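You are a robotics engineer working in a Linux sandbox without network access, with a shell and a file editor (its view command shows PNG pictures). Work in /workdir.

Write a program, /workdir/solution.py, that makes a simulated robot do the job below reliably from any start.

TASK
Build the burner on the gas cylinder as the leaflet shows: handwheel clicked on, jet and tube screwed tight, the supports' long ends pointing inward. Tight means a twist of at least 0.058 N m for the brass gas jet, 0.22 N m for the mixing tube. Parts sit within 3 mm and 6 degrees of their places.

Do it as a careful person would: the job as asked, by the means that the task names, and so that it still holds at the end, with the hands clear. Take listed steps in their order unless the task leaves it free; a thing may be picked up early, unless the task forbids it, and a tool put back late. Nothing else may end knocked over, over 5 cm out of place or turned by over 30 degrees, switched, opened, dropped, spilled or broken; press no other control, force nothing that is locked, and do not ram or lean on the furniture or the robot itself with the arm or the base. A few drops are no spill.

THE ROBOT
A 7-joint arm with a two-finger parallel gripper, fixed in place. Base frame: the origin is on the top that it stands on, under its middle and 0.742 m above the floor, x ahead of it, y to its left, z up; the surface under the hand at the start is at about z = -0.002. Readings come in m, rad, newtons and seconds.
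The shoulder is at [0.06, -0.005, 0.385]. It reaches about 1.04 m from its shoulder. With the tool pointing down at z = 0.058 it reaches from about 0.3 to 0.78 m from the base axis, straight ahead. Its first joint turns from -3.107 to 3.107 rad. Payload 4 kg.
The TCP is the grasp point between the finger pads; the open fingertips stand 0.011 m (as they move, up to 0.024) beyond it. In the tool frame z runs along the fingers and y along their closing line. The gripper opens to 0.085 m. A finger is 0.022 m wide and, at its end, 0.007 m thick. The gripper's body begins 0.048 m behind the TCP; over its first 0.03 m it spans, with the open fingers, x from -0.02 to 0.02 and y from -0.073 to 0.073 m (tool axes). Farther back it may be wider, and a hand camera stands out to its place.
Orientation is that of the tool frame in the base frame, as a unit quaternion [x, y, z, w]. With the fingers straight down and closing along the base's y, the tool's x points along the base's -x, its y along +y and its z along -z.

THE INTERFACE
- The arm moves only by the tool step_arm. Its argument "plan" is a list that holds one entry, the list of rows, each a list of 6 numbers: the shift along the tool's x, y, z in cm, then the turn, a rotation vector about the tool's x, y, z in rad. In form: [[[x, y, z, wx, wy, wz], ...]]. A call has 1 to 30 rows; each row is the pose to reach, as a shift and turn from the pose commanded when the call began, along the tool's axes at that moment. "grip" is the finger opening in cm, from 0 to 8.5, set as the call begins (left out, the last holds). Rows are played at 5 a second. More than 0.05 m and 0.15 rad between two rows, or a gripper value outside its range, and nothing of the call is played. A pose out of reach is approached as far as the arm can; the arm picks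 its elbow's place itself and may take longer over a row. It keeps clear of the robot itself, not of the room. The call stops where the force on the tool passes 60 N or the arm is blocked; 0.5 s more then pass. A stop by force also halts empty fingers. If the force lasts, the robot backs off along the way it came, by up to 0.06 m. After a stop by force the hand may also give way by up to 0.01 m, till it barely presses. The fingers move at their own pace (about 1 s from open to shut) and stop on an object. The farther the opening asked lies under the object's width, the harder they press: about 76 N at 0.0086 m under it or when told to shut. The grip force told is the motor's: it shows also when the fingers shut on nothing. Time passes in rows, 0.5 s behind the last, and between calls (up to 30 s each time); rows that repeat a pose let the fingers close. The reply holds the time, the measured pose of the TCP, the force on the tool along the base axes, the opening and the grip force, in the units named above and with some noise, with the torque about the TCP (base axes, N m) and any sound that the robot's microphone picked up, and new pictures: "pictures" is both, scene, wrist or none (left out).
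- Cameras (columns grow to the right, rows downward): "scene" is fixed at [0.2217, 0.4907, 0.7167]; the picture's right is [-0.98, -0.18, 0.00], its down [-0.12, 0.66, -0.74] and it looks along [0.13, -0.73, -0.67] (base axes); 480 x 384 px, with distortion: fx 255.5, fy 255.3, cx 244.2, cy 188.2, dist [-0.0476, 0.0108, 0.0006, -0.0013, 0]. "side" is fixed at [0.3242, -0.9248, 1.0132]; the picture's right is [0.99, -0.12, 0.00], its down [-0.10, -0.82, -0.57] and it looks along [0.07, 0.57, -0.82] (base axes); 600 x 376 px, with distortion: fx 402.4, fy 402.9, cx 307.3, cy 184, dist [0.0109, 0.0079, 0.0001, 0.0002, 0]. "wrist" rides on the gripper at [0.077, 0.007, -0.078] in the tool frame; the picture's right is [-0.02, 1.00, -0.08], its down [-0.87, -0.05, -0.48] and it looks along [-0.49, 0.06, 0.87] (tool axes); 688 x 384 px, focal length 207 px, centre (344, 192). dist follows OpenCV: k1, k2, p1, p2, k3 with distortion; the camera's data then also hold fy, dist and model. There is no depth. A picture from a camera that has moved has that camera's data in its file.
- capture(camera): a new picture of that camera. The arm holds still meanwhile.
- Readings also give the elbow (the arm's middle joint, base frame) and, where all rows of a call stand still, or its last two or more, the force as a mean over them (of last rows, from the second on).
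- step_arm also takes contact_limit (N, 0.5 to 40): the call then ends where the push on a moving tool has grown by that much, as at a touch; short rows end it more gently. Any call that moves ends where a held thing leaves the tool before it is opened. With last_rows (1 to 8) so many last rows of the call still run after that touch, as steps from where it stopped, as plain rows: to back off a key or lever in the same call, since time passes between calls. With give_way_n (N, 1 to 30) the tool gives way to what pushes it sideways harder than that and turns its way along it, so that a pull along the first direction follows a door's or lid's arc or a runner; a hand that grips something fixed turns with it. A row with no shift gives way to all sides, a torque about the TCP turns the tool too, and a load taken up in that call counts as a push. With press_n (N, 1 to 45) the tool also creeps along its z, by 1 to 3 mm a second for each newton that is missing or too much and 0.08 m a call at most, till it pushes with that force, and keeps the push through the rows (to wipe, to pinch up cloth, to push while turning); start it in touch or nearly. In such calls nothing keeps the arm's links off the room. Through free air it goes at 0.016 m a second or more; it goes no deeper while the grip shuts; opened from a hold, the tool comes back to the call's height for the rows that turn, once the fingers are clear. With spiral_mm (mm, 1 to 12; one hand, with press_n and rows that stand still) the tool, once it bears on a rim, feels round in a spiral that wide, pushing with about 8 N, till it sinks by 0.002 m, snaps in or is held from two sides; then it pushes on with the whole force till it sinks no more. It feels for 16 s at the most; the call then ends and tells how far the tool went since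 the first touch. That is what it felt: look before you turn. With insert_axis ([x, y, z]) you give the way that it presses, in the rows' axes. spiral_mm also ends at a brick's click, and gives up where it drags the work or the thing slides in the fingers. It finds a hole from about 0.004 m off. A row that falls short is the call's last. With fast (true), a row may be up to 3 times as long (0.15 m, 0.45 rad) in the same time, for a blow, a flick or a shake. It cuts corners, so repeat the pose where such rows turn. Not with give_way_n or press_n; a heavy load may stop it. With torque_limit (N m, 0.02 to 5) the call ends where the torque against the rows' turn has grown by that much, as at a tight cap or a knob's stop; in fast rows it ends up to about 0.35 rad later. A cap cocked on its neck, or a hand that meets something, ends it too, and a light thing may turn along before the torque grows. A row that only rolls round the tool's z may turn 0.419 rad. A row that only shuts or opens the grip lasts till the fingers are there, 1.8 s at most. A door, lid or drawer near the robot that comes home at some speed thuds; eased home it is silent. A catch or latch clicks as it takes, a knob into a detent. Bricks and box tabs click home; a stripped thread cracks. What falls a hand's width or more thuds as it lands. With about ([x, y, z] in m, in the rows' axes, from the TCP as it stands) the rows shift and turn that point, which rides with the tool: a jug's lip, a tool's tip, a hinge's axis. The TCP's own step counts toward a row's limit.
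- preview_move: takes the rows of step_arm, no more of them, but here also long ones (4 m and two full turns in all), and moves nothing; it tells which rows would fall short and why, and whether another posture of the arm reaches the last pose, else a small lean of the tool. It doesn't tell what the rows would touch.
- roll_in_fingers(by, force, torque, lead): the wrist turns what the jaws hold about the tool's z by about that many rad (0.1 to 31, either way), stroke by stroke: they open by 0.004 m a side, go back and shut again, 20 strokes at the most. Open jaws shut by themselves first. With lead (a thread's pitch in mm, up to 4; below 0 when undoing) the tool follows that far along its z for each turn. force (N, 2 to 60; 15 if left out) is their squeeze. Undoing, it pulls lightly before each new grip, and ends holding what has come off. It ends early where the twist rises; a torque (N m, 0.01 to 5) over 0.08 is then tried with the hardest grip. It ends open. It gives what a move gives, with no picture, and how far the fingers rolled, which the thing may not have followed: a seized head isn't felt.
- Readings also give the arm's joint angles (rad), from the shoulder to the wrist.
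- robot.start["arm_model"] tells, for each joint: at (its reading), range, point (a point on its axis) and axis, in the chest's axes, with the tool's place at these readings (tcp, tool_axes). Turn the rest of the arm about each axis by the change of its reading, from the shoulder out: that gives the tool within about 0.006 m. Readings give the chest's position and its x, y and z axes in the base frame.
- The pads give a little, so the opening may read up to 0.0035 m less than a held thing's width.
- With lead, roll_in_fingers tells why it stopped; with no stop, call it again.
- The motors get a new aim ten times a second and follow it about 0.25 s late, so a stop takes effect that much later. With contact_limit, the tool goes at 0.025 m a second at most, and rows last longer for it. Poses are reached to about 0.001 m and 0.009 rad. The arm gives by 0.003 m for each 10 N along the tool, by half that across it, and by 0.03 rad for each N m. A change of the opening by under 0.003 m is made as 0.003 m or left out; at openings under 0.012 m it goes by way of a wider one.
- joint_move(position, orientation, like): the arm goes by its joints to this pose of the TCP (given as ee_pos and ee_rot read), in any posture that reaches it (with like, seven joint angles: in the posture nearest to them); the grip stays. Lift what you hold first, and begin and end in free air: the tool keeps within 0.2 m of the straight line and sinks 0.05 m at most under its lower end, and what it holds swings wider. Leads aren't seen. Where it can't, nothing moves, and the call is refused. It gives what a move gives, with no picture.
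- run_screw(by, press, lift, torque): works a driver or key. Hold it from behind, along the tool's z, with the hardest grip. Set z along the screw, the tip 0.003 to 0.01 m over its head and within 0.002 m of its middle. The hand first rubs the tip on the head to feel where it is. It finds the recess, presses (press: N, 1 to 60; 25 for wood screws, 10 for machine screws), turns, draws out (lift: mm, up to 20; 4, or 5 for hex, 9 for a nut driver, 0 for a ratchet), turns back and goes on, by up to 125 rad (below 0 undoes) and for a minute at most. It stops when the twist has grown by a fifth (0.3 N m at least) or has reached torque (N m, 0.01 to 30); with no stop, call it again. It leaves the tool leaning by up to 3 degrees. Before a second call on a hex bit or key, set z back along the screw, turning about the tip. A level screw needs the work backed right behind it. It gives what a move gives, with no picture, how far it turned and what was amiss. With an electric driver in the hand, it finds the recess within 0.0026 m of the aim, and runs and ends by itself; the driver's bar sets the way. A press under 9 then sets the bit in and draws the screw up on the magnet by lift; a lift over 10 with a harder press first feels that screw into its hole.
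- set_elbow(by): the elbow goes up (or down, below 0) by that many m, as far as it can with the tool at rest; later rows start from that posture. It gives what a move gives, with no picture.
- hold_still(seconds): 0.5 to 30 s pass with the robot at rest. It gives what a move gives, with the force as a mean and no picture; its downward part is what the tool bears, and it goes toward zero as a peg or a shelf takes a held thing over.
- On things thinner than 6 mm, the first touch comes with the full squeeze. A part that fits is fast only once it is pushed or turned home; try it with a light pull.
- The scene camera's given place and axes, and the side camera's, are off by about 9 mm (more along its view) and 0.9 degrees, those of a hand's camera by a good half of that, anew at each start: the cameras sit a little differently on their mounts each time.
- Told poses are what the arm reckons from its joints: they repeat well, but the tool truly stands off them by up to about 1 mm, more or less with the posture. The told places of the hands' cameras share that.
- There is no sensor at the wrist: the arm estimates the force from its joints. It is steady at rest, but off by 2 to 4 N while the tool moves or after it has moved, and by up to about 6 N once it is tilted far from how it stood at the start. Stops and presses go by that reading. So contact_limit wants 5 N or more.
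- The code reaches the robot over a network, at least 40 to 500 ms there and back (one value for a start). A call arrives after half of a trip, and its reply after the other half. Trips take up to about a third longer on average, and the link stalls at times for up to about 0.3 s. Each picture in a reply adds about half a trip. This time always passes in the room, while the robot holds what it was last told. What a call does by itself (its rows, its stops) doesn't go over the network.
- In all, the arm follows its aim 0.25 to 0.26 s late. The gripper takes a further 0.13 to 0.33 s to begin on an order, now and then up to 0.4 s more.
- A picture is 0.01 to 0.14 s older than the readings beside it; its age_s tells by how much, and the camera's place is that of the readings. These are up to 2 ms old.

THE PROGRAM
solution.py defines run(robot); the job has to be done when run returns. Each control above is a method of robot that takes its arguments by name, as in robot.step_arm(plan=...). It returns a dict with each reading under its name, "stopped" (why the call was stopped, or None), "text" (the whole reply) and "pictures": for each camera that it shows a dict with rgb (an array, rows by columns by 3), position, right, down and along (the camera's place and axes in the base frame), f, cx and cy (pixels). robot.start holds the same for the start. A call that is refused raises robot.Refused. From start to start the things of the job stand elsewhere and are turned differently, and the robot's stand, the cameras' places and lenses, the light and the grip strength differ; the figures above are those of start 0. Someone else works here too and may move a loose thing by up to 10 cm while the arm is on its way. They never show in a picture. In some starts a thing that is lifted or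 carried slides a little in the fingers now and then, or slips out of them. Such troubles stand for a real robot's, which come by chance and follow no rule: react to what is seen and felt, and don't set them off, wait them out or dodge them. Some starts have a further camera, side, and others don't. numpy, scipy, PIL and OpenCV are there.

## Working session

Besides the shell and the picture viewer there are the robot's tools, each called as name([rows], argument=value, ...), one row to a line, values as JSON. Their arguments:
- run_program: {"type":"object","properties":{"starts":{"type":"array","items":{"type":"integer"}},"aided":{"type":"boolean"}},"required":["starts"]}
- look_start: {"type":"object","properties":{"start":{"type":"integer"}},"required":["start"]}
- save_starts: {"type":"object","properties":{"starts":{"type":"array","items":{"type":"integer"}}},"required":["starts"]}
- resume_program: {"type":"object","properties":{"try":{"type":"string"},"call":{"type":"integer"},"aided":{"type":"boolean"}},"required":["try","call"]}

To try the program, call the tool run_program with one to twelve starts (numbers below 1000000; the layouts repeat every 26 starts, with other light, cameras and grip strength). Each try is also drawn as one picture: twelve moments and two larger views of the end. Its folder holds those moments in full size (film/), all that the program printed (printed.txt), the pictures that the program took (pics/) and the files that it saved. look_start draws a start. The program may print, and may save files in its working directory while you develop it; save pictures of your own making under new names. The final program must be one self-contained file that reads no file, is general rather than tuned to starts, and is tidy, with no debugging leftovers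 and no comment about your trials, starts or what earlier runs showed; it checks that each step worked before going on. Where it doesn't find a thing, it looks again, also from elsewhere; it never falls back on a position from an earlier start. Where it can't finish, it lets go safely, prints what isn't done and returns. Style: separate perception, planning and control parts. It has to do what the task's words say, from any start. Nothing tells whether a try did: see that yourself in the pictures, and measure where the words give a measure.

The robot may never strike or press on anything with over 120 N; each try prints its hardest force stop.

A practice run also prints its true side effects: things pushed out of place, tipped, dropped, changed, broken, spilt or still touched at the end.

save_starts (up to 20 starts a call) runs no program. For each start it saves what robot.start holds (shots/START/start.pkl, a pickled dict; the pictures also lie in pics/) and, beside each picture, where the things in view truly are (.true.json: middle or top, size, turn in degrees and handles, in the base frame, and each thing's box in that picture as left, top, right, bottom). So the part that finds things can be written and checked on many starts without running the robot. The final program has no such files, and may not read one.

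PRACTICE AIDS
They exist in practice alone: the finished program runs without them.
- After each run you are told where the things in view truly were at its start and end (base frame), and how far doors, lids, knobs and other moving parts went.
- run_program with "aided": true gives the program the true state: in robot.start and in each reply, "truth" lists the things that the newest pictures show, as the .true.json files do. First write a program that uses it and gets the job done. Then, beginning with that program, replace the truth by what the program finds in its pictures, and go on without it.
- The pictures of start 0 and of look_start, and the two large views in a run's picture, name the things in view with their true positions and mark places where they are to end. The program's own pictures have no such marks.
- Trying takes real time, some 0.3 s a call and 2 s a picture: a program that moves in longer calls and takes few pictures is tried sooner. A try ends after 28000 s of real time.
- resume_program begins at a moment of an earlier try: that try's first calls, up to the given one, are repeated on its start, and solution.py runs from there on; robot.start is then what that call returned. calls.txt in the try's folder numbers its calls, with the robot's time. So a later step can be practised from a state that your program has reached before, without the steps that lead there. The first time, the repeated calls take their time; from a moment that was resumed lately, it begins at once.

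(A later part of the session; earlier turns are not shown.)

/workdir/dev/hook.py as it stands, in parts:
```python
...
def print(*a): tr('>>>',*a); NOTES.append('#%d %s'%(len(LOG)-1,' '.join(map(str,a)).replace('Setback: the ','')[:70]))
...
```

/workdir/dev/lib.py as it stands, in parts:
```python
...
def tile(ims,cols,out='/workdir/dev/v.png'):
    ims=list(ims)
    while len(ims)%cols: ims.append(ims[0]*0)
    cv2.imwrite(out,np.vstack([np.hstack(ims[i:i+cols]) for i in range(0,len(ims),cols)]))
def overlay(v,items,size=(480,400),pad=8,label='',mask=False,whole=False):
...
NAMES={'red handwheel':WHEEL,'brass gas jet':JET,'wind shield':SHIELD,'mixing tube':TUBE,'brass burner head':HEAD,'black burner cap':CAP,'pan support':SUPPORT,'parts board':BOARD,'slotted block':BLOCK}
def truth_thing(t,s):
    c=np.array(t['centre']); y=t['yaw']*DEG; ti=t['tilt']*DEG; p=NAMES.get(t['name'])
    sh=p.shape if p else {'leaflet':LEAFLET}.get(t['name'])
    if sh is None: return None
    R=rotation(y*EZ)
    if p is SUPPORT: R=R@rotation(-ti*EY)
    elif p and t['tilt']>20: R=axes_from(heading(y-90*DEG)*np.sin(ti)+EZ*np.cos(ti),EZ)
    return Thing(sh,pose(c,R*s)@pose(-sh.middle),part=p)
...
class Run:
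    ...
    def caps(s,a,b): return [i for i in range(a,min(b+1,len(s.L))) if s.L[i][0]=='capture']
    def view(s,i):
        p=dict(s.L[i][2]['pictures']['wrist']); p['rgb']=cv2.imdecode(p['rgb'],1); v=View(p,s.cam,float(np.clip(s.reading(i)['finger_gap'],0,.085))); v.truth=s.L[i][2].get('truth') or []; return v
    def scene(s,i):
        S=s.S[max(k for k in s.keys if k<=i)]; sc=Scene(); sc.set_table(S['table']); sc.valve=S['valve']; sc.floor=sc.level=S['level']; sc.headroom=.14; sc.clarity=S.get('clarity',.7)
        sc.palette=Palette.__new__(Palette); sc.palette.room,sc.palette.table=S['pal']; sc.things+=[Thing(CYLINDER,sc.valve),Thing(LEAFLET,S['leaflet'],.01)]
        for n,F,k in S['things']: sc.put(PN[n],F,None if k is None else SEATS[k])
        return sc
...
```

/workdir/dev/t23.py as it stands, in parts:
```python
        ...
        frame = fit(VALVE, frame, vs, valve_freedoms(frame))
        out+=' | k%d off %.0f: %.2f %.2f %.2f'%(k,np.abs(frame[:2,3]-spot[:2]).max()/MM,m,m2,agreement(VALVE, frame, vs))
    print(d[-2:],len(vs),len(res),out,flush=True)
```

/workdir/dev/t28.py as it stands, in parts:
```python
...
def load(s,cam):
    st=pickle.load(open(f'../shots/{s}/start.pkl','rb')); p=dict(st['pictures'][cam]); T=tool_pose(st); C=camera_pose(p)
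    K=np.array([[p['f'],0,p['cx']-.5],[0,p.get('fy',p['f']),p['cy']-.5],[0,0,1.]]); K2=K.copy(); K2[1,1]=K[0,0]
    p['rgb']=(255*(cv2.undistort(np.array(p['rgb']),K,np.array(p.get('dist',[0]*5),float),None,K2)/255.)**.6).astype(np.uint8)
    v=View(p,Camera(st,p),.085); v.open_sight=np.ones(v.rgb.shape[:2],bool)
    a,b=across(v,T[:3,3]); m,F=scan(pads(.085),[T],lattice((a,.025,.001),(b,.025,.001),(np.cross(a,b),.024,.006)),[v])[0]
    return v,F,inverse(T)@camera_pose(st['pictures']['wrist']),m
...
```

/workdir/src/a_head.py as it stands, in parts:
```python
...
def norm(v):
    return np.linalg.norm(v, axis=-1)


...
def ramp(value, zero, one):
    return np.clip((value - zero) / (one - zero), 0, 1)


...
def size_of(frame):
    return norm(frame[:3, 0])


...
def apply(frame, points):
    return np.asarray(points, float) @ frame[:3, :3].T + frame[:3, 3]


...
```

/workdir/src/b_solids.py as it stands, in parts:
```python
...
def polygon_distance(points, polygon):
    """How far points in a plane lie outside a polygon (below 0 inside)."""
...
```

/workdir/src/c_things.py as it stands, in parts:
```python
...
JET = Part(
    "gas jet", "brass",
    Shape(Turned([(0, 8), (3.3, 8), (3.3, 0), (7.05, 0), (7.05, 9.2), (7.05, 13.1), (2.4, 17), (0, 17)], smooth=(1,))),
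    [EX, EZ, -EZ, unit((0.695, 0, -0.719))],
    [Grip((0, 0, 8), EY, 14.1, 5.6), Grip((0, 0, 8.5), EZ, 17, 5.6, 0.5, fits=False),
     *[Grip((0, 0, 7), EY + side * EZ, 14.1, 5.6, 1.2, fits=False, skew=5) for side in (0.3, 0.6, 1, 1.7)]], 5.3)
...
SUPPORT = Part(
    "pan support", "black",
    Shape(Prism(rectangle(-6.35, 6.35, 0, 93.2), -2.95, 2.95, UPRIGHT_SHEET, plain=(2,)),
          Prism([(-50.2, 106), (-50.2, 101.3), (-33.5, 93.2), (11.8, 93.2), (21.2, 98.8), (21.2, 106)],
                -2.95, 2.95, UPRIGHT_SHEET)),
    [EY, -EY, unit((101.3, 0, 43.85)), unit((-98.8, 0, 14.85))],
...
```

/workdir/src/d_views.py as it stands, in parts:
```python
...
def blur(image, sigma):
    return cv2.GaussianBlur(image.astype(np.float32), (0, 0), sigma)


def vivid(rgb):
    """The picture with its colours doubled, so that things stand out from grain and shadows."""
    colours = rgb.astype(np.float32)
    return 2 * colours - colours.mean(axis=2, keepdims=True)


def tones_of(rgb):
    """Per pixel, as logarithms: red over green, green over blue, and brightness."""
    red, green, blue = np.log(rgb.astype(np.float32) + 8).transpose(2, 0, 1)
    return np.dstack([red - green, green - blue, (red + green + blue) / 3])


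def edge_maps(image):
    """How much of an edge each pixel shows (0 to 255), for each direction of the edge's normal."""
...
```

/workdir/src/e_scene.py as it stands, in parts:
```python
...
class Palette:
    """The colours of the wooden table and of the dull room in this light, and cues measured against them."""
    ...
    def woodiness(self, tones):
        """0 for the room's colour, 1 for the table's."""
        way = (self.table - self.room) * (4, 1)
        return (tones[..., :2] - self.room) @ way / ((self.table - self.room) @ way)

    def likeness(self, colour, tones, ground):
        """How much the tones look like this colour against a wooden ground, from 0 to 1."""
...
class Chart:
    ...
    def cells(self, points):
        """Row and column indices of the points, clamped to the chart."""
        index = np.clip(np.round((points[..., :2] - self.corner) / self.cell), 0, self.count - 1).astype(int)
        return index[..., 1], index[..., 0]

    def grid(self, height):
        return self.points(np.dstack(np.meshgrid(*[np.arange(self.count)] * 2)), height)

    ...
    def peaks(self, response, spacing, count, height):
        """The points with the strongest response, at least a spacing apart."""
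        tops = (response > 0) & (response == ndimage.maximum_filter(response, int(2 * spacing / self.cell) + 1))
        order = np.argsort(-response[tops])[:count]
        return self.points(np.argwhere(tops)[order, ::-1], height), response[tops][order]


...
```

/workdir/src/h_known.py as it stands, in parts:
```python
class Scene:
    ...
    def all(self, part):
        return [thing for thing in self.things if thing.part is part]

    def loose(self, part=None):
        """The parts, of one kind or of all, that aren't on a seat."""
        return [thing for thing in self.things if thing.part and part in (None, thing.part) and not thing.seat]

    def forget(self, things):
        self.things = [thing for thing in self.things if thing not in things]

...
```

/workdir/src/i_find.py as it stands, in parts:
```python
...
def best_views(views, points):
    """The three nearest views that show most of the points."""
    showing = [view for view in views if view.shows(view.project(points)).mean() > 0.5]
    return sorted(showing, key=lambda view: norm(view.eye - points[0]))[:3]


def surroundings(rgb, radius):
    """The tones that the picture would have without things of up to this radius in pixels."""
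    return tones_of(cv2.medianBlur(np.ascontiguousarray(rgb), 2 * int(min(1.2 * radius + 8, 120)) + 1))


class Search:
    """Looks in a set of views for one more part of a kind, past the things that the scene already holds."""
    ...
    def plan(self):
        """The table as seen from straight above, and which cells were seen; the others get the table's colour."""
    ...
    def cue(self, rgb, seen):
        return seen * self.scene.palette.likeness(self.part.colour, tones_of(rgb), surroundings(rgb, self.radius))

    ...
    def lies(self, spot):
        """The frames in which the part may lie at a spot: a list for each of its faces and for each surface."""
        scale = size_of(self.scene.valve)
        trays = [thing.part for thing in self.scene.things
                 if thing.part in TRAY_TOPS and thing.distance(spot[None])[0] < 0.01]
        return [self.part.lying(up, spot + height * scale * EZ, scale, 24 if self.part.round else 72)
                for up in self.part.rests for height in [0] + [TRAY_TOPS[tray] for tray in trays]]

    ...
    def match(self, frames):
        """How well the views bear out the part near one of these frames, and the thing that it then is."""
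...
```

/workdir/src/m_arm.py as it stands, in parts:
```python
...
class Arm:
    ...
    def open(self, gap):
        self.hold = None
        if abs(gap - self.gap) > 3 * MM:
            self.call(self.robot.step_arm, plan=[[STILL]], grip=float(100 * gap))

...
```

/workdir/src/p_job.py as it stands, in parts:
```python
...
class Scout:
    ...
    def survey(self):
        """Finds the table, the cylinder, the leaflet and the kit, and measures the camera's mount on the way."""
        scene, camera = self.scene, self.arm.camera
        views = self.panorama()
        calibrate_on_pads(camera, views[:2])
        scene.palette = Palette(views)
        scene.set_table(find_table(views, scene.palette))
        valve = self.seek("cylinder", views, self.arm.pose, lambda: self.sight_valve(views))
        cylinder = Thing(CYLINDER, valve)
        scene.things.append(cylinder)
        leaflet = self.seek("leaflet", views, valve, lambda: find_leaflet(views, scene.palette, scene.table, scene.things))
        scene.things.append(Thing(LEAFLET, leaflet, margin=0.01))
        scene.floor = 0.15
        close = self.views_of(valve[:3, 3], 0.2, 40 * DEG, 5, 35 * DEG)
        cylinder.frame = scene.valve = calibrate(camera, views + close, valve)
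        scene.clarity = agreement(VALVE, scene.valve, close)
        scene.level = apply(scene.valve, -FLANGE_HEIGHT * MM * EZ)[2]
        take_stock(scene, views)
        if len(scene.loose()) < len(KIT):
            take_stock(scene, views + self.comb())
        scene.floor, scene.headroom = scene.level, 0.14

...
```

```bash
cd /workdir/dev; cat >> lib.py <<'E'
import re
def events(R,name):
    return [(int(l.split()[0][1:]),l) for l in open(f'/workdir/runs/{R.d}/trace.txt') if l.startswith('#') and re.match(name,l.split(None,3)[3])]
def comb_caps(R,k):
    "captures that fed the take_stock at call k"
    prev=max([0]+[i for i,l in events(R,'take_stock|look_again|>>>|do_step|find_perched|frame_on') if i<k]); return R.caps(prev+1,k)
def truths(V,p):
    T=[]
    for v in V[::-1]:
        for t in v.truth:
            if NAMES.get(t['name']) is p and all(p is SUPPORT and norm(np.array(t['centre'])-u['centre'])>.01 for u in T): T.append(t)
    return T
E
cat > t51.py <<'E'
from lib import *
ims=[]
for a in sys.argv[1:]:
    d,k,pn=a.split(':'); R=Run(d); k=max(i for i,l in events(R,'take_stock') if i<=int(k)); P=globals()[pn]
    sc=R.scene(min(x for x in R.keys if x>=k)); V=[R.view(i) for i in comb_caps(R,k)]; sc.forget(sc.loose(P)); T=[t for t in truths(V,P) if t['centre'][2]<.05][0]; c=np.array(T['centre'])
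    s=Search(sc,V,P); rgb,seen=s.plan(); resp=(s.patches if P.round else s.strokes)(rgb,seen)*ramp(polygon_distance(s.grid[..., :2], sc.table), 0, -0.05)
    sp,st=s.chart.peaks(resp,P.shape.reach,40,sc.level); j=norm((sp-c)[:,:2]).argmin(); tt=truth_thing(T,size_of(sc.valve)); bv=best_views(s.views,apply(tt.frame,P.shape.filling))
    print(a,len(V),'rank',j,'off %.0f'%(1000*norm((sp[j]-c)[:2])),'str',st[[0,min(5,len(st)-1),j]].round(2),'views',[round(norm(v.eye-c),2).item() for v in bv],'merit at truth %.2f'%max(s.match(l)[0] for l in s.lies(np.r_[c[:2],sc.level])),'others',[round(float(max(s.match(l)[0] for l in s.lies(x))),2) for x in sp[:4]])
    r,cc=s.chart.cells(c); cut=lambda im:cv2.resize(im[r-40:r+40,cc-40:cc+40],(200,200),interpolation=cv2.INTER_NEAREST)
    ims+=[cut(rgb[:,:,::-1]*(.5+.5*seen[...,None])).astype(np.uint8),cut(np.dstack([s.cue(rgb,seen)*255]*3)).astype(np.uint8)]+[overlay(v,[(P.shape,tt.frame)],(200,200),pad=25,mask=True) for v in (bv or sorted(s.views,key=lambda v:norm(v.eye-c)))[:1]]
tile(ims,6)
E
python t51.py 027_106:187:JET 027_106:239:JET 027_104:236:JET 027_108:202:JET 027_109:234:JET 027_107:470:TUBE
```

```text
027_106:187:JET 10 rank 11 off 4 str [0.37 0.28 0.19] views [0.41, 0.64, 0.73] merit at truth 0.43 others [0.0, 0.13, 0.06, 0.29]
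027_106:239:JET 11 rank 27 off 3 str [0.36 0.27 0.12] views [0.44, 0.43, 0.48] merit at truth 0.46 others [0.0, 0.0, 0.0, 0.29]
027_104:236:JET 13 rank 28 off 51 str [0.38 0.22 0.1 ] views [] merit at truth 0.00 others [0.04, 0.0, 0.0, 0.0]
027_108:202:JET 14 rank 17 off 3 str [0.32 0.24 0.17] views [0.44, 0.51, 0.62] merit at truth 0.51 others [0.37, 0.0, 0.25, 0.3]
027_109:234:JET 11 rank 9 off 1 str [0.29 0.21 0.18] views [0.43] merit at truth 0.40 others [0.36, 0.13, 0.1, 0.0]
027_107:470:TUBE 9 rank 0 off 11 str [0.51 0.06 0.51] views [0.41, 0.45, 0.49] merit at truth 0.57 others [0.29, 0.54, 0.0, 0.0]
```

View /workdir/dev/v.png

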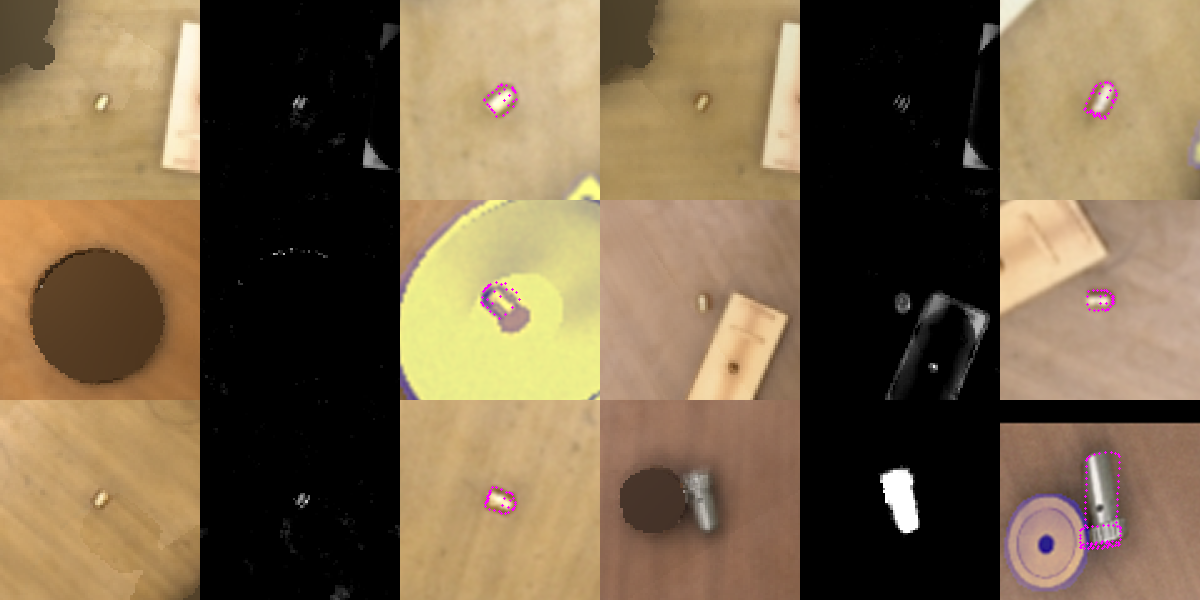

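```bash
cd /workdir/dev; cat > t52.py <<'E'
from lib import *
# cache the plan pictures of jet searches
out=[]
for f in sorted(glob.glob('../runs/02[35679]*/states.pkl'))[int(sys.argv[1])::2]:
    R=Run(f.split('/')[2]); n=0
    for k,l in events(R,'take_stock'):
        ks=[x for x in R.keys if x>=k]
        if not ks or n>=4: continue
        sc=R.scene(ks[0]); V=[R.view(i) for i in comb_caps(R,k) if i>1]; sc.forget(sc.loose(JET)); T=[t for t in truths(V,JET) if -.05<t['centre'][2]<.05]
        if not T: continue
        s=Search(sc,V,JET); rgb,seen=s.plan(); n+=1
        out.append((R.d[1:].replace('start','')+':%d'%k,rgb,seen,(sc.palette.room,sc.palette.table),s.chart.cells(np.array(T[0]['centre'])),ramp(polygon_distance(s.grid[..., :2], sc.table), 0, -0.05).astype(np.float32)))
pickle.dump(out,open(f'/tmp/jet{sys.argv[1]}.pk','wb'))
E
(python t52.py 0 & python t52.py 1; wait); cat > t53.py <<'E'
from lib import *
D=sum([pickle.load(open(f'/tmp/jet{k}.pk','rb')) for k in (0,1)],[]); radius=JET.shape.reach/.0025; res=collections.defaultdict(list)
for name,rgb,seen,pal,(r,c),w in D:
    if not seen[r,c]: continue
    P=Palette.__new__(Palette); P.room,P.table=pal; tones=tones_of(rgb); ground=surroundings(rgb,radius); red,yel,lig=(tones-ground).transpose(2,0,1); onwood=ramp(P.woodiness(ground),.5,.75)*seen
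    brass=seen*P.likeness('brass',tones,ground)
    odd=ramp(norm(np.dstack([2*red,2*yel,lig])),.06,.3)*onwood
    def patch(cue):
        a,b=(blur(cue,s*radius)/(blur(seen,s*radius)+.1) for s in (.4,1.1)); return a-b
    E=edge_maps(2*vivid(rgb))*ndimage.binary_erosion(seen)/np.float32(255)
    EB=np.array([blur(e,.5*radius) for e in E]); allround=np.sqrt(EB).mean(0)**2; lo=np.sort(EB,0)[:6].mean(0)
    for key,resp in dict(brass=patch(brass),odd=patch(odd),both=patch(np.maximum(odd,brass)),allround=allround,lo=lo,mix=patch(brass)+2*lo,mix2=patch(np.maximum(odd,brass))+2*lo).items():
        resp=resp*w; tops=(resp>0)&(resp==ndimage.maximum_filter(resp,int(2*radius)+1)); v=resp[r-3:r+4,c-3:c+4].max(); res[key].append((int((resp[tops]>v).sum()),round(float(v),2)))
for k,v in res.items(): print(k,len(v),sorted(x[0] for x in v)[-22:],min(x[1] for x in v))
E
python t53.py
```

```text
brass 53 [0, 0, 0, 0, 0, 0, 1, 1, 1, 2, 2, 2, 3, 4, 4, 7, 9, 11, 13, 15, 16, 17] 0.13
odd 53 [0, 0, 0, 0, 0, 0, 0, 0, 0, 0, 0, 1, 1, 1, 1, 2, 2, 8, 13, 40, 41, 43] 0.28
both 53 [0, 0, 0, 0, 0, 0, 0, 0, 0, 0, 0, 1, 1, 1, 1, 2, 2, 8, 13, 40, 41, 43] 0.28
allround 53 [3, 3, 3, 4, 4, 4, 4, 4, 4, 4, 5, 5, 5, 5, 6, 6, 7, 8, 9, 12, 13, 18] 0.16
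lo 53 [2, 2, 2, 3, 3, 3, 3, 3, 3, 3, 3, 4, 4, 4, 4, 4, 6, 7, 10, 11, 13, 16] 0.11
mix 53 [0, 0, 0, 0, 0, 0, 0, 0, 0, 1, 1, 1, 2, 2, 3, 4, 5, 5, 6, 6, 6, 9] 0.36
mix2 53 [0, 0, 0, 0, 0, 0, 0, 0, 1, 1, 1, 1, 1, 1, 2, 2, 3, 3, 5, 5, 8, 9] 0.48
```

```bash
cd /workdir && wc -l src/*.py && cat src/a_head.py src/b_solids.py src/c_things.py
```

```text
   142 src/a_head.py
   169 src/b_solids.py
   201 src/c_things.py
   280 src/d_views.py
   181 src/e_scene.py
    58 src/h_known.py
   247 src/i_find.py
    80 src/k_kin.py
   290 src/l_plan.py
   194 src/m_arm.py
   301 src/p_job.py
  2143 total
"""Builds the picnic burner on its gas cylinder.

The file has five parts: geometry (small helpers and the shapes of the things), perception
(finding and measuring things with the wrist camera), planning (postures, clearances, grasps),
control (moving the arm) and the job itself. Lengths are in metres and angles in radians;
poses are 4 x 4 matrices in the base frame unless their name says otherwise.
"""
import collections
import contextlib
import copy
import functools
import itertools

import cv2
import numpy as np
from scipy import ndimage
from scipy.linalg import expm
from scipy.sparse.csgraph import dijkstra
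from scipy.spatial.transform import Rotation

# ======================================================================================
# Geometry
# ======================================================================================

MM = 0.001
DEG = np.pi / 180
EX, EY, EZ = np.eye(3)


def first(row):
    return row[0]


def norm(v):
    return np.linalg.norm(v, axis=-1)


def unit(v):
    v = np.asarray(v, float)
    return v / np.maximum(norm(v), 1e-12)[..., None]


def wrap(angle):
    return (angle + np.pi) % (2 * np.pi) - np.pi


def ramp(value, zero, one):
    return np.clip((value - zero) / (one - zero), 0, 1)


def heading(angle):
    """The level unit vector at this angle from the x axis."""
    return np.array([np.cos(angle), np.sin(angle), 0.0])


def azimuth(v):
    return np.arctan2(v[1], v[0])


def angle_between(a, b):
    return np.arccos(np.clip(unit(a) @ unit(b), -1, 1))


def rotation(vector):
    return cv2.Rodrigues(np.asarray(vector, float))[0]


def rotation_vector(matrix):
    return Rotation.from_matrix(matrix).as_rotvec()


def pose(position=(0, 0, 0), axes=None):
    result = np.eye(4)
    result[:3, 3] = position
    if axes is not None:
        result[:3, :3] = axes
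    return result


def axes_from(z, x_hint):
    """Right-handed axes with the given z, and x as near to the hint as can be."""
    z = unit(z)
    y = unit(np.cross(z, x_hint))
    return np.column_stack([np.cross(y, z), y, z])


def inverse(frame):
    return np.linalg.inv(frame)


def sized(frame, scale):
    """The frame with its axes stretched: the frame of a thing carries the thing's size."""
    return frame @ np.diag([scale, scale, scale, 1.0])


def size_of(frame):
    return norm(frame[:3, 0])


def rigid(frame):
    return sized(frame, 1 / size_of(frame))


def apply(frame, points):
    return np.asarray(points, float) @ frame[:3, :3].T + frame[:3, 3]


def shifted(frame, offset):
    return pose(frame[:3, 3] + offset, frame[:3, :3])


def turned(frame, vector, about=None):
    """The frame turned by a rotation vector about a point (its own origin if left out)."""
    about = frame[:3, 3] if about is None else about
    turn = rotation(vector)
    return pose(about + turn @ (frame[:3, 3] - about), turn @ frame[:3, :3])


def difference(start, end):
    """The shift and the rotation vector that lead from one pose to another."""
    return end[:3, 3] - start[:3, 3], rotation_vector(rigid(end)[:3, :3] @ rigid(start)[:3, :3].T)


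def straight_path(start, end, step, turn_step):
    """Evenly spaced poses after start, up to and including end."""
    shift, turn = difference(start, end)
    count = int(np.ceil(max(norm(shift) / step, norm(turn) / turn_step, 1)))
    return [shifted(turned(start, turn * k / count), shift * k / count) for k in range(1, count + 1)]


def around(count):
    """So many angles, evenly spread over a full turn."""
    return np.arange(count) * 2 * np.pi / count


def lattice(*spans):
    """All offsets on a grid; each span is a direction, how far to go both ways, and the step."""
    offsets = np.zeros((1, 3))
    for direction, reach, step in spans:
        row = np.outer(np.arange(-round(reach / step), round(reach / step) + 1) * step, direction)
        offsets = (offsets[:, None] + row).reshape(-1, 3)
    return offsets


SKIN = 0.2 * MM  # solids are this much smaller for sight tests, so that they don't hide their own edges


def inset(polygon, by):
    """A counter-clockwise polygon with its sides moved inward."""
    sides = unit(np.roll(polygon, -1, axis=0) - polygon)
    inward = np.column_stack([-sides[:, 1], sides[:, 0]])
    before = np.roll(inward, 1, axis=0)
    return polygon + by * (inward + before) / (1 + np.sum(inward * before, axis=1))[:, None]


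def polygon_distance(points, polygon):
    """How far points in a plane lie outside a polygon (below 0 inside)."""
    sides = np.roll(polygon, -1, axis=0) - polygon
    x, y = points[..., :1] - polygon[:, 0], points[..., 1:] - polygon[:, 1]
    share = np.clip((x * sides[:, 0] + y * sides[:, 1]) / np.sum(sides ** 2, axis=1), 0, 1)
    gap = np.hypot(x - share * sides[:, 0], y - share * sides[:, 1]).min(axis=-1)
    crossed = ((y >= 0) != (y >= sides[:, 1])) & ((x * sides[:, 1] < y * sides[:, 0]) == (sides[:, 1] > 0))
    return np.where(crossed.sum(axis=-1) % 2, -gap, gap)


def line_samples(start, end, spacing):
    """Points along a line, short of its ends, with the line's direction."""
    count = max(1, int(round(norm(end - start) / spacing)))
    share = (np.arange(count) + 1) / (count + 1)
    return start + share[:, None] * (end - start), np.tile(unit(end - start), (count, 1))


class Turned:
    """A solid of revolution about z. The profile is (radius, height) in mm, counter-clockwise."""

    def __init__(self, profile, place=None, smooth=()):
        self.profile = np.array(profile, float) * MM
        self.place = np.eye(4) if place is None else place
        self.smooth = smooth
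        self.core = inset(self.profile, SKIN)
        self.core[self.profile[:, 0] == 0, 0] = 0
        self.corners = np.array([r * heading(angle) + z * EZ for r, z in self.profile for angle in around(16)])

    def distance(self, points):
        return polygon_distance(np.stack([norm(points[..., :2]) + 1e-9, points[..., 2]], axis=-1), self.profile)

    def edges(self, eye, spacing):
        """The rims, and the lines along which the walls turn away from the eye."""
        for k, (radius, height) in enumerate(self.profile):
            if radius > 0 and k not in self.smooth:
                angles = np.linspace(0, 2 * np.pi, max(8, int(2 * np.pi * radius / spacing)), endpoint=False)
                cos, sin = np.cos(angles), np.sin(angles)
                yield (np.column_stack([radius * cos, radius * sin, height + 0 * cos]),
                       np.column_stack([-sin, cos, 0 * cos]))
        for (r0, z0), (r1, z1) in zip(self.profile, np.roll(self.profile, -1, axis=0)):
            if z1 - z0 < SKIN:
                continue
            cosine = (r0 + (r1 - r0) / (z1 - z0) * (eye[2] - z0)) / max(norm(eye[:2]), 1e-9)
            for side in (1, -1) if abs(cosine) < 1 else ():
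                outward = heading(azimuth(eye) + side * np.arccos(cosine))
                yield line_samples(r0 * outward + z0 * EZ, r1 * outward + z1 * EZ, spacing)

    def hides(self, points, eye):
        """Which of the lines from the points to the eye pass through the solid."""
        (r0, z0), (dr, dz) = self.core.T, (np.roll(self.core, -1, axis=0) - self.core).T
        start, way = points[:, None, :], (eye - points)[:, None, :]
        level, slope = dz * r0 + dr * (start[..., 2] - z0), dr * way[..., 2]
        a = dz ** 2 * np.sum(way[..., :2] ** 2, -1) - slope ** 2
        b = dz ** 2 * np.sum(start[..., :2] * way[..., :2], -1) - level * slope
        c = dz ** 2 * np.sum(start[..., :2] ** 2, -1) - level ** 2
        root = np.sqrt(np.maximum(b * b - a * c, 0))
        hidden = np.zeros(len(points), bool)
        for side in (1, -1):
            share = (side * root - b) / np.where(np.abs(a) < 1e-30, 1e-30, a)
            hit = start + share[..., None] * way
            r, z = norm(hit[..., :2]) - r0, hit[..., 2] - z0
            along = (r * dr + z * dz) / (dr ** 2 + dz ** 2)
            on_wall = (np.abs(r * dz - z * dr) < 1e-6 * np.hypot(dr, dz)) & (along >= 0) & (along <= 1)
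            hidden |= np.any(on_wall & (share > 0) & (share < 1), axis=1)
        return hidden


class Prism:
    """A convex outline in x and y (mm, counter-clockwise), drawn out between two heights."""

    def __init__(self, outline, bottom, top, place=None, plain=()):
        self.outline = np.array(outline, float) * MM
        self.heights = bottom * MM, top * MM
        self.place = np.eye(4) if place is None else place
        self.plain = plain
        sides = unit(np.roll(self.outline, -1, axis=0) - self.outline)
        self.normals = np.vstack([np.column_stack([sides[:, 1], -sides[:, 0], 0 * sides[:, 0]]), EZ, -EZ])
        self.offsets = np.r_[np.sum(self.normals[:-2, :2] * self.outline, axis=1), top * MM, -bottom * MM]
        self.corners = np.array([(x, y, z) for x, y in self.outline for z in self.heights])

    def distance(self, points):
        aside = polygon_distance(points[..., :2], self.outline)
        beyond = np.maximum(self.heights[0] - points[..., 2], points[..., 2] - self.heights[1])
        return np.where((aside > 0) & (beyond > 0), np.hypot(aside, beyond), np.maximum(aside, beyond))

    def edges(self, eye, spacing):
        for k, (a, b) in enumerate(zip(self.outline, np.roll(self.outline, -1, axis=0))):
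            yield line_samples(np.r_[a, self.heights[0]], np.r_[a, self.heights[1]], spacing)
            for height in () if k in self.plain else self.heights:
                yield line_samples(np.r_[a, height], np.r_[b, height], spacing)

    def hides(self, points, eye):
        room = self.offsets - SKIN - points @ self.normals.T
        rate = (eye - points) @ self.normals.T
        share = room / np.where(np.abs(rate) < 1e-12, 1e-12, rate)
        return np.where(rate < 0, share, 0).max(axis=1) < np.where(rate >= 0, share, 1).min(axis=1)


class Mouth:
    """The outline (mm) of an opening in a level face."""

    def __init__(self, outline, height, place=None):
        self.corners = np.array([(x, y, height) for x, y in outline]) * MM
        self.place = np.eye(4) if place is None else place

    def distance(self, points):
        return np.full(points.shape[:-1], np.inf)

    def edges(self, eye, spacing):
        return [line_samples(a, b, spacing) for a, b in zip(self.corners, np.roll(self.corners, -1, axis=0))]

    def hides(self, points, eye):
        return np.zeros(len(points), bool)


class Shape:
    """A rigid thing made of solids, which knows the edges that it shows to an eye."""

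    def __init__(self, *solids):
        self.solids = solids
        self.hulls = [apply(solid.place, solid.corners) for solid in solids]
        self.corners = np.vstack(self.hulls)
        self.middle = (self.corners.min(axis=0) + self.corners.max(axis=0)) / 2
        self.reach = norm(self.corners - self.middle).max()

    def distance(self, points):
        return np.min([solid.distance(apply(inverse(solid.place), points)) for solid in self.solids], axis=0)

    def filling(self):
        """About a hundred points spread through the shape."""
        points = self.middle + lattice(*[(axis, self.reach, self.reach / 16) for axis in rotation((0.3, 0.2, 0.1))])
        points = points[self.distance(points) < 0]
        return points[np.linspace(0, len(points) - 1, 100).astype(int)]

    def hides(self, points, eye):
        hidden = np.zeros(len(points), bool)
        for solid in self.solids:
            local = inverse(solid.place)
            hidden |= solid.hides(apply(local, points), apply(local, eye))
        return hidden

    def edges(self, eye, spacing):
        """Points on the visible edges, and the edges' directions there."""
        points, directions = [], []
        for solid in self.solids:
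            for p, d in solid.edges(apply(inverse(solid.place), eye), spacing):
                points.append(apply(solid.place, p))
                directions.append(d @ solid.place[:3, :3].T)
        points, directions = np.vstack(points), np.vstack(directions)
        shown = ~self.hides(points, eye)
        return points[shown], directions[shown]


def rectangle(x0, x1, y0, y1):
    return [(x0, y0), (x1, y0), (x1, y1), (x0, y1)]


# The kit's measures at its nominal size; the actual size is measured on the cylinder.
# The valve's frame sits on top of its flange, with x along the spindle.
FLANGE_HEIGHT = 184.0
BOSS_TOP = 15.3
STUD_TOP = 23.5
SPINDLE_LEVEL = -21.0
SPINDLE_TIP = 109.8
POST_RADIUS = 85.0
POST_TOP = 9.7
POST_ANGLES = (60 * DEG, 180 * DEG, -60 * DEG)
BOARD_TOP = 11.5
BLOCK_TOP = 13.4
SPINDLE = pose(SPINDLE_LEVEL * MM * EZ, axes_from(EX, EZ))
POSTS = [pose(POST_RADIUS * MM * heading(angle), rotation(angle * EZ)) for angle in POST_ANGLES]
UPRIGHT_SHEET = pose(axes=axes_from(-EY, EX))

POST_SOLIDS = [solid for post in POSTS for solid in (
    Prism(rectangle(-10, 10, -6.15, 6.15), -45, POST_TOP, post),
    Mouth(rectangle(-8, 8, -4.18, 4.18), POST_TOP, post))]
VALVE = Shape(
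    Turned([(0, -5.66), (18.48, -5.66), (18.48, 0), (7.55, 0), (7.55, 14), (6.6, BOSS_TOP), (2.95, BOSS_TOP),
            (2.95, 22.5), (2.1, STUD_TOP), (0, STUD_TOP)], smooth=(4, 6, 7)),
    Turned([(0, 16), (5.4, 16), (5.4, 88.8), (3.7, 88.8), (3.7, 108.2), (2.3, SPINDLE_TIP), (0, SPINDLE_TIP)],
           SPINDLE, smooth=(1, 3, 4)),
    *POST_SOLIDS)
RING = Shape(Turned([(84, -50), (91, -50), (91, -47), (84, -47)]), VALVE.solids[0])
CYLINDER = Shape(
    Turned([(0, -184), (83, -184), (83, -166), (92, -148), (96, -128), (96, -90), (92, -50), (84, -48), (15, -36),
            (15, -6), (0, -6)]),
    *[Prism([(84, -184), (101, -184), (101, -178), (84, -170)], -8, 8, turned(UPRIGHT_SHEET, (angle + 45 * DEG) * EZ))
      for angle in around(4)],
    *VALVE.solids)
SLOTS = [pose(np.array([6.9, y, 0]) * MM) for y in (0, -58.1, 58.1)]
LEAFLET = Shape(Prism([(-96, 0), (96, 0), (57, 267)], -213, 213, pose(axes=axes_from(EX, EY)), plain=(1,)))
TABLE_TOP = np.array(rectangle(-640, 640, -443, 443)) * MM
ROBOT_STAND = Shape(
    Prism(rectangle(-90, 122, -130, 217), 68, 102),
    Turned([(0, -10), (118, -10), (118, 15), (70, 15), (70, 102), (0, 102)]),
    Turned([(0, 102), (50, 102), (50, 430), (0, 430)], pose(60 * MM * EX)),
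    Turned([(0, 102), (26, 102), (26, 810), (100, 810), (100, 1200), (0, 1200)], pose((-56 * MM, 170 * MM, 0))))


class Grip:
    """A way to pinch a part: at a point (mm), along a closing line, over a width (mm).

    reach is how far the fingertips go below that point (mm); fits says whether the part can be put on like this.
    A skew pinch spans more than the width (mm) until it has turned the part into line.
    """

    def __init__(self, point, line, width, reach, cost=0.0, fits=True, skew=0):
        self.point, self.line, self.cost, self.fits = np.array(point) * MM, unit(line), cost, fits
        self.width, self.reach, self.skew = width * MM, reach * MM, skew * MM


class Part:
    """A loose part. Its frame sits in the middle of the end that goes on first, with z toward the other end.

    rests lists which of its directions point up when it lies; stroke is how far it slides onto its place (mm).
    """

    def __init__(self, name, colour, shape, rests, grips=(), stroke=0, round_=True):
        self.name, self.colour, self.shape, self.rests, self.grips = name, colour, shape, rests, grips
        self.stroke, self.round = stroke * MM, round_

    def spins(self, frame):
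        """The frames in which the part looks the same."""
        return [frame @ pose(axes=rotation(angle * EZ)) for angle in around(24 if self.round else 1)]

    def lying(self, up, spot, scale, turns):
        """The frames of the part at rest on a spot with the given direction up, turned in so many ways."""
        axes = axes_from(up, EX if abs(up[2]) == 1 else EZ).T * scale
        foot = np.r_[(axes @ self.shape.middle)[:2], (self.shape.corners @ axes[2]).min()]
        return [pose(spot, rotation(angle * EZ)) @ pose(-foot, axes)
                for angle in around(1 if self.round and abs(up[2]) == 1 else turns)]

    def tumbled(self, scale):
        """The frames of the part on the origin in attitudes of all kinds; a flat part has one of its faces upward."""
        if self.round:
            tilts = np.linspace(0, np.pi, 13)
            ups = [(np.round((np.sin(tilt), 0, np.cos(tilt)), 9), 1 + int(23 * np.sin(tilt))) for tilt in tilts]
        else:
            ups = [(unit(face + lean), 30) for face in (EY, -EY) for lean in lattice((EX, 0.6, 0.3), (EZ, 0.6, 0.3))]
        return [frame for up, turns in ups for frame in self.lying(up, np.zeros(3), scale, turns)]


WHEEL = Part(
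    "handwheel", "red",
    Shape(Turned([(0, 12), (4.2, 12), (4.2, 0), (15.85, 0), (15.85, 13.4), (15.5, 21.8), (13, 24), (0, 24)],
                 smooth=(1, 5))),
    [EX, EZ, -EZ], [Grip((0, 0, 12), EY, 32, 10), Grip((0, 0, 12), EZ, 24, 10, 0.5, fits=False)], 13.6)
JET = Part(
    "gas jet", "brass",
    Shape(Turned([(0, 8), (3.3, 8), (3.3, 0), (7.05, 0), (7.05, 9.2), (7.05, 13.1), (2.4, 17), (0, 17)], smooth=(1,))),
    [EX, EZ, -EZ, unit((0.695, 0, -0.719))],
    [Grip((0, 0, 8), EY, 14.1, 5.6), Grip((0, 0, 8.5), EZ, 17, 5.6, 0.5, fits=False),
     *[Grip((0, 0, 7), EY + side * EZ, 14.1, 5.6, 1.2, fits=False, skew=5) for side in (0.3, 0.6, 1, 1.7)]], 5.3)
SHIELD = Part(
    "wind shield", "steel",
    Shape(Turned([(8.2, 0), (22, 0), (62.8, 11.8), (62.8, 25.4), (59.6, 25.4), (59.6, 14.5), (23.2, 3.2), (8.2, 3.2)])),
    [EZ, unit(EX + 0.25 * EZ), -EZ],
    [Grip((60.8, 0, 21.2), EX, 4, 5), Grip((35.5, 0, 7.5), (54.6, 0, 13), 56.5, 3.5, fits=False)], 32.3)
TUBE = Part(
    "mixing tube", "steel",
    Shape(Turned([(8, 0), (15.2, 0), (15.2, 10), (11.6, 10), (11.6, 52.7), (8, 52.7)])),
    [unit(EX - 0.07 * EZ), EZ, -EZ],
    [Grip((0, 0, 34), EY, 23.2, 10.5), Grip((0, 0, 26.35), EZ, 52.7, 9, 0.5, fits=False),
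     Grip((0, 0, 6), EY, 30.4, 11, 1.0, fits=False),
     *[Grip((0, 0, 31), EY + side * EZ, 23.2, 10, 1.5, fits=False, skew=14) for side in (0.25, 0.5)]], 22.9)
HEAD = Part(
    "burner head", "brass",
    Shape(Turned([(12.2, 0), (17, 0), (17, 12), (28, 13.6), (28, 27.3), (21.45, 27.3), (21.45, 21.4), (6.3, 21.4),
                  (6.3, 15), (12.2, 15)])),
    [EZ, EX, -EZ, unit((13.6, 0, 11))], [Grip((0, 0, 20.5), EY, 56, 9), Grip((0, 0, 19), EY, 56, 6.5, 0.5)], 13.8)
CAP = Part(
    "burner cap", "black",
    Shape(Turned([(0, 0), (20.5, 0), (20.5, 6), (27.8, 6), (27.8, 14.3), (0, 16.4)])),
    [EZ, EX, -EZ], [Grip((0, 0, 10.2), EY, 55.6, 3.2), Grip((0, 0, 9.5), EY, 55.6, 5.5, 0.5, fits=False)], 5.7)
SUPPORT = Part(
    "pan support", "black",
    Shape(Prism(rectangle(-6.35, 6.35, 0, 93.2), -2.95, 2.95, UPRIGHT_SHEET, plain=(2,)),
          Prism([(-50.2, 106), (-50.2, 101.3), (-33.5, 93.2), (11.8, 93.2), (21.2, 98.8), (21.2, 106)],
                -2.95, 2.95, UPRIGHT_SHEET)),
    [EY, -EY, unit((101.3, 0, 43.85)), unit((-98.8, 0, 14.85))],
    [Grip((0, 0, 97), EY, 5.9, 14), Grip((0, 0, 68), EX, 12.7, 14, 0.5), Grip((0, 0, 64), EX, 12.7, 2.2, 1.5),
     Grip((-14.5, 0, 103.5), EX, 71.4, 7, 3.0), Grip((-23, 0, 99.6), EZ, 12.8, 2.2, 1.5, fits=False)],
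    24.4, round_=False)
BOARD = Part(
    "parts board", "wood",
    Shape(Prism(rectangle(-72.6, 72.6, -31.1, 31.1), 0, BOARD_TOP),
          Turned([(0, BOARD_TOP), (7, BOARD_TOP), (7, 25), (0, 25)]),
          Turned([(0, BOARD_TOP), (2.7, BOARD_TOP), (2.7, 18), (0, 18)], pose(-46 * MM * EX))),
    [EZ], round_=False)
BLOCK = Part(
    "slotted block", "wood",
    Shape(Prism(rectangle(-50.4, 50.4, -81.6, 81.6), 0, BLOCK_TOP),
          *[Prism(rectangle(-14.6, 14.6, -10.6, 10.6), BLOCK_TOP, 38.5, slot) for slot in SLOTS]),
    [EZ], round_=False)
TRAY_TOPS = {BOARD: BOARD_TOP * MM, BLOCK: BLOCK_TOP * MM}
KIT = (SHIELD, BLOCK, SUPPORT, SUPPORT, SUPPORT, BOARD, WHEEL, CAP, HEAD, TUBE, JET)  # the plainest to see come first

Thread = collections.namedtuple("Thread", "pitch travel squeeze torque")


class Seat:
    """A part's place on the burner, in the valve's frame; a threaded part is let go at the start of its thread.

    A part that stops less than the slack (mm) short of there has found its way in.
    """

    def __init__(self, part, frame, slack, thread=None, clicks=False):
        self.part, self.frame, self.slack, self.thread, self.clicks = part, frame, slack * MM, thread, clicks
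        self.start = frame @ pose((thread.travel if thread else 0) * EZ)


SEATS = (  # in the leaflet's order
    Seat(WHEEL, SPINDLE @ pose(96.7 * MM * EZ), 8, clicks=True),
    Seat(JET, pose(BOSS_TOP * MM * EZ), 2.5, Thread(pitch=1.0 * MM, travel=2.9 * MM, squeeze=15, torque=0.2)),
    Seat(SHIELD, pose(), 7),
    Seat(TUBE, pose(3.2 * MM * EZ), 3.5, Thread(pitch=1.5 * MM, travel=6.2 * MM, squeeze=32, torque=0.5)),
    Seat(HEAD, pose(42.1 * MM * EZ), 4),
    Seat(CAP, pose(63.7 * MM * EZ), 2.8),
    *[Seat(SUPPORT, post @ pose(-14.6 * MM * EZ), 13) for post in POSTS])


def fingertip(gap):
    """How far the fingertips stand beyond the TCP at this opening."""
    return np.sqrt(0.05715 ** 2 - (gap / 2 - 0.0045) ** 2) - 0.0328


def pads(gap):
    """The two finger pads, in the tool frame."""
    inner, tip = gap / 2 / MM - 0.2, fingertip(gap) / MM
    return Shape(Prism(rectangle(-10.2, 11, inner, inner + 7), tip - 37, tip),
                 Prism(rectangle(-10.2, 11, -inner - 7, -inner), tip - 37, tip))


def corners(low, high):
    return np.array(list(itertools.product(*zip(low, high))), float)


def finger_hulls(gap):
    """Corner points of convex bodies that cover the fingers and the palm, in the tool frame."""
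    inner, tip = gap / 2 / MM, fingertip(gap) / MM
    hulls = [corners((-11, inner, tip - 42), (11, inner + 7, tip)),
             corners((-8, inner, tip - 45), (8, inner + 15, tip - 3)),
             np.vstack([corners((-18, inner, tip - 50), (18, inner + 16, tip - 38)),
                        corners((-20, 4, -75), (20, 22, -65))]),
             np.vstack([corners((-14, inner + 5, tip - 55), (14, inner + 33, tip - 42)),
                        corners((-14, 20, -80), (14, 58 + 0.3 * inner, tip - 78))])]
    palm = np.vstack([corners((-20, -20, -60), (20, 20, -48)), corners((-32, -38, -78), (32, 38, -68))])
    return [hull * MM * (1, side, 1) for hull in hulls for side in (1, -1)] + [palm * MM]


WRIST_HULLS = [hull * MM for hull in (
    corners((-16, -18, -33), (16, 18, 0)) @ rotation(25 * DEG * EY) + (79, 0, -79),  # the camera
    corners((-53, -16, -120), (-28, 16, -79)),
    corners((-18, -64, -98), (18, 64, -78)),
    corners((30, -46, -165), (78, 46, -135)),
    *[corners((-41, -12, -160), (41, 12, -98)) @ rotation(angle * EZ) for angle in around(12)[:6]])]
```

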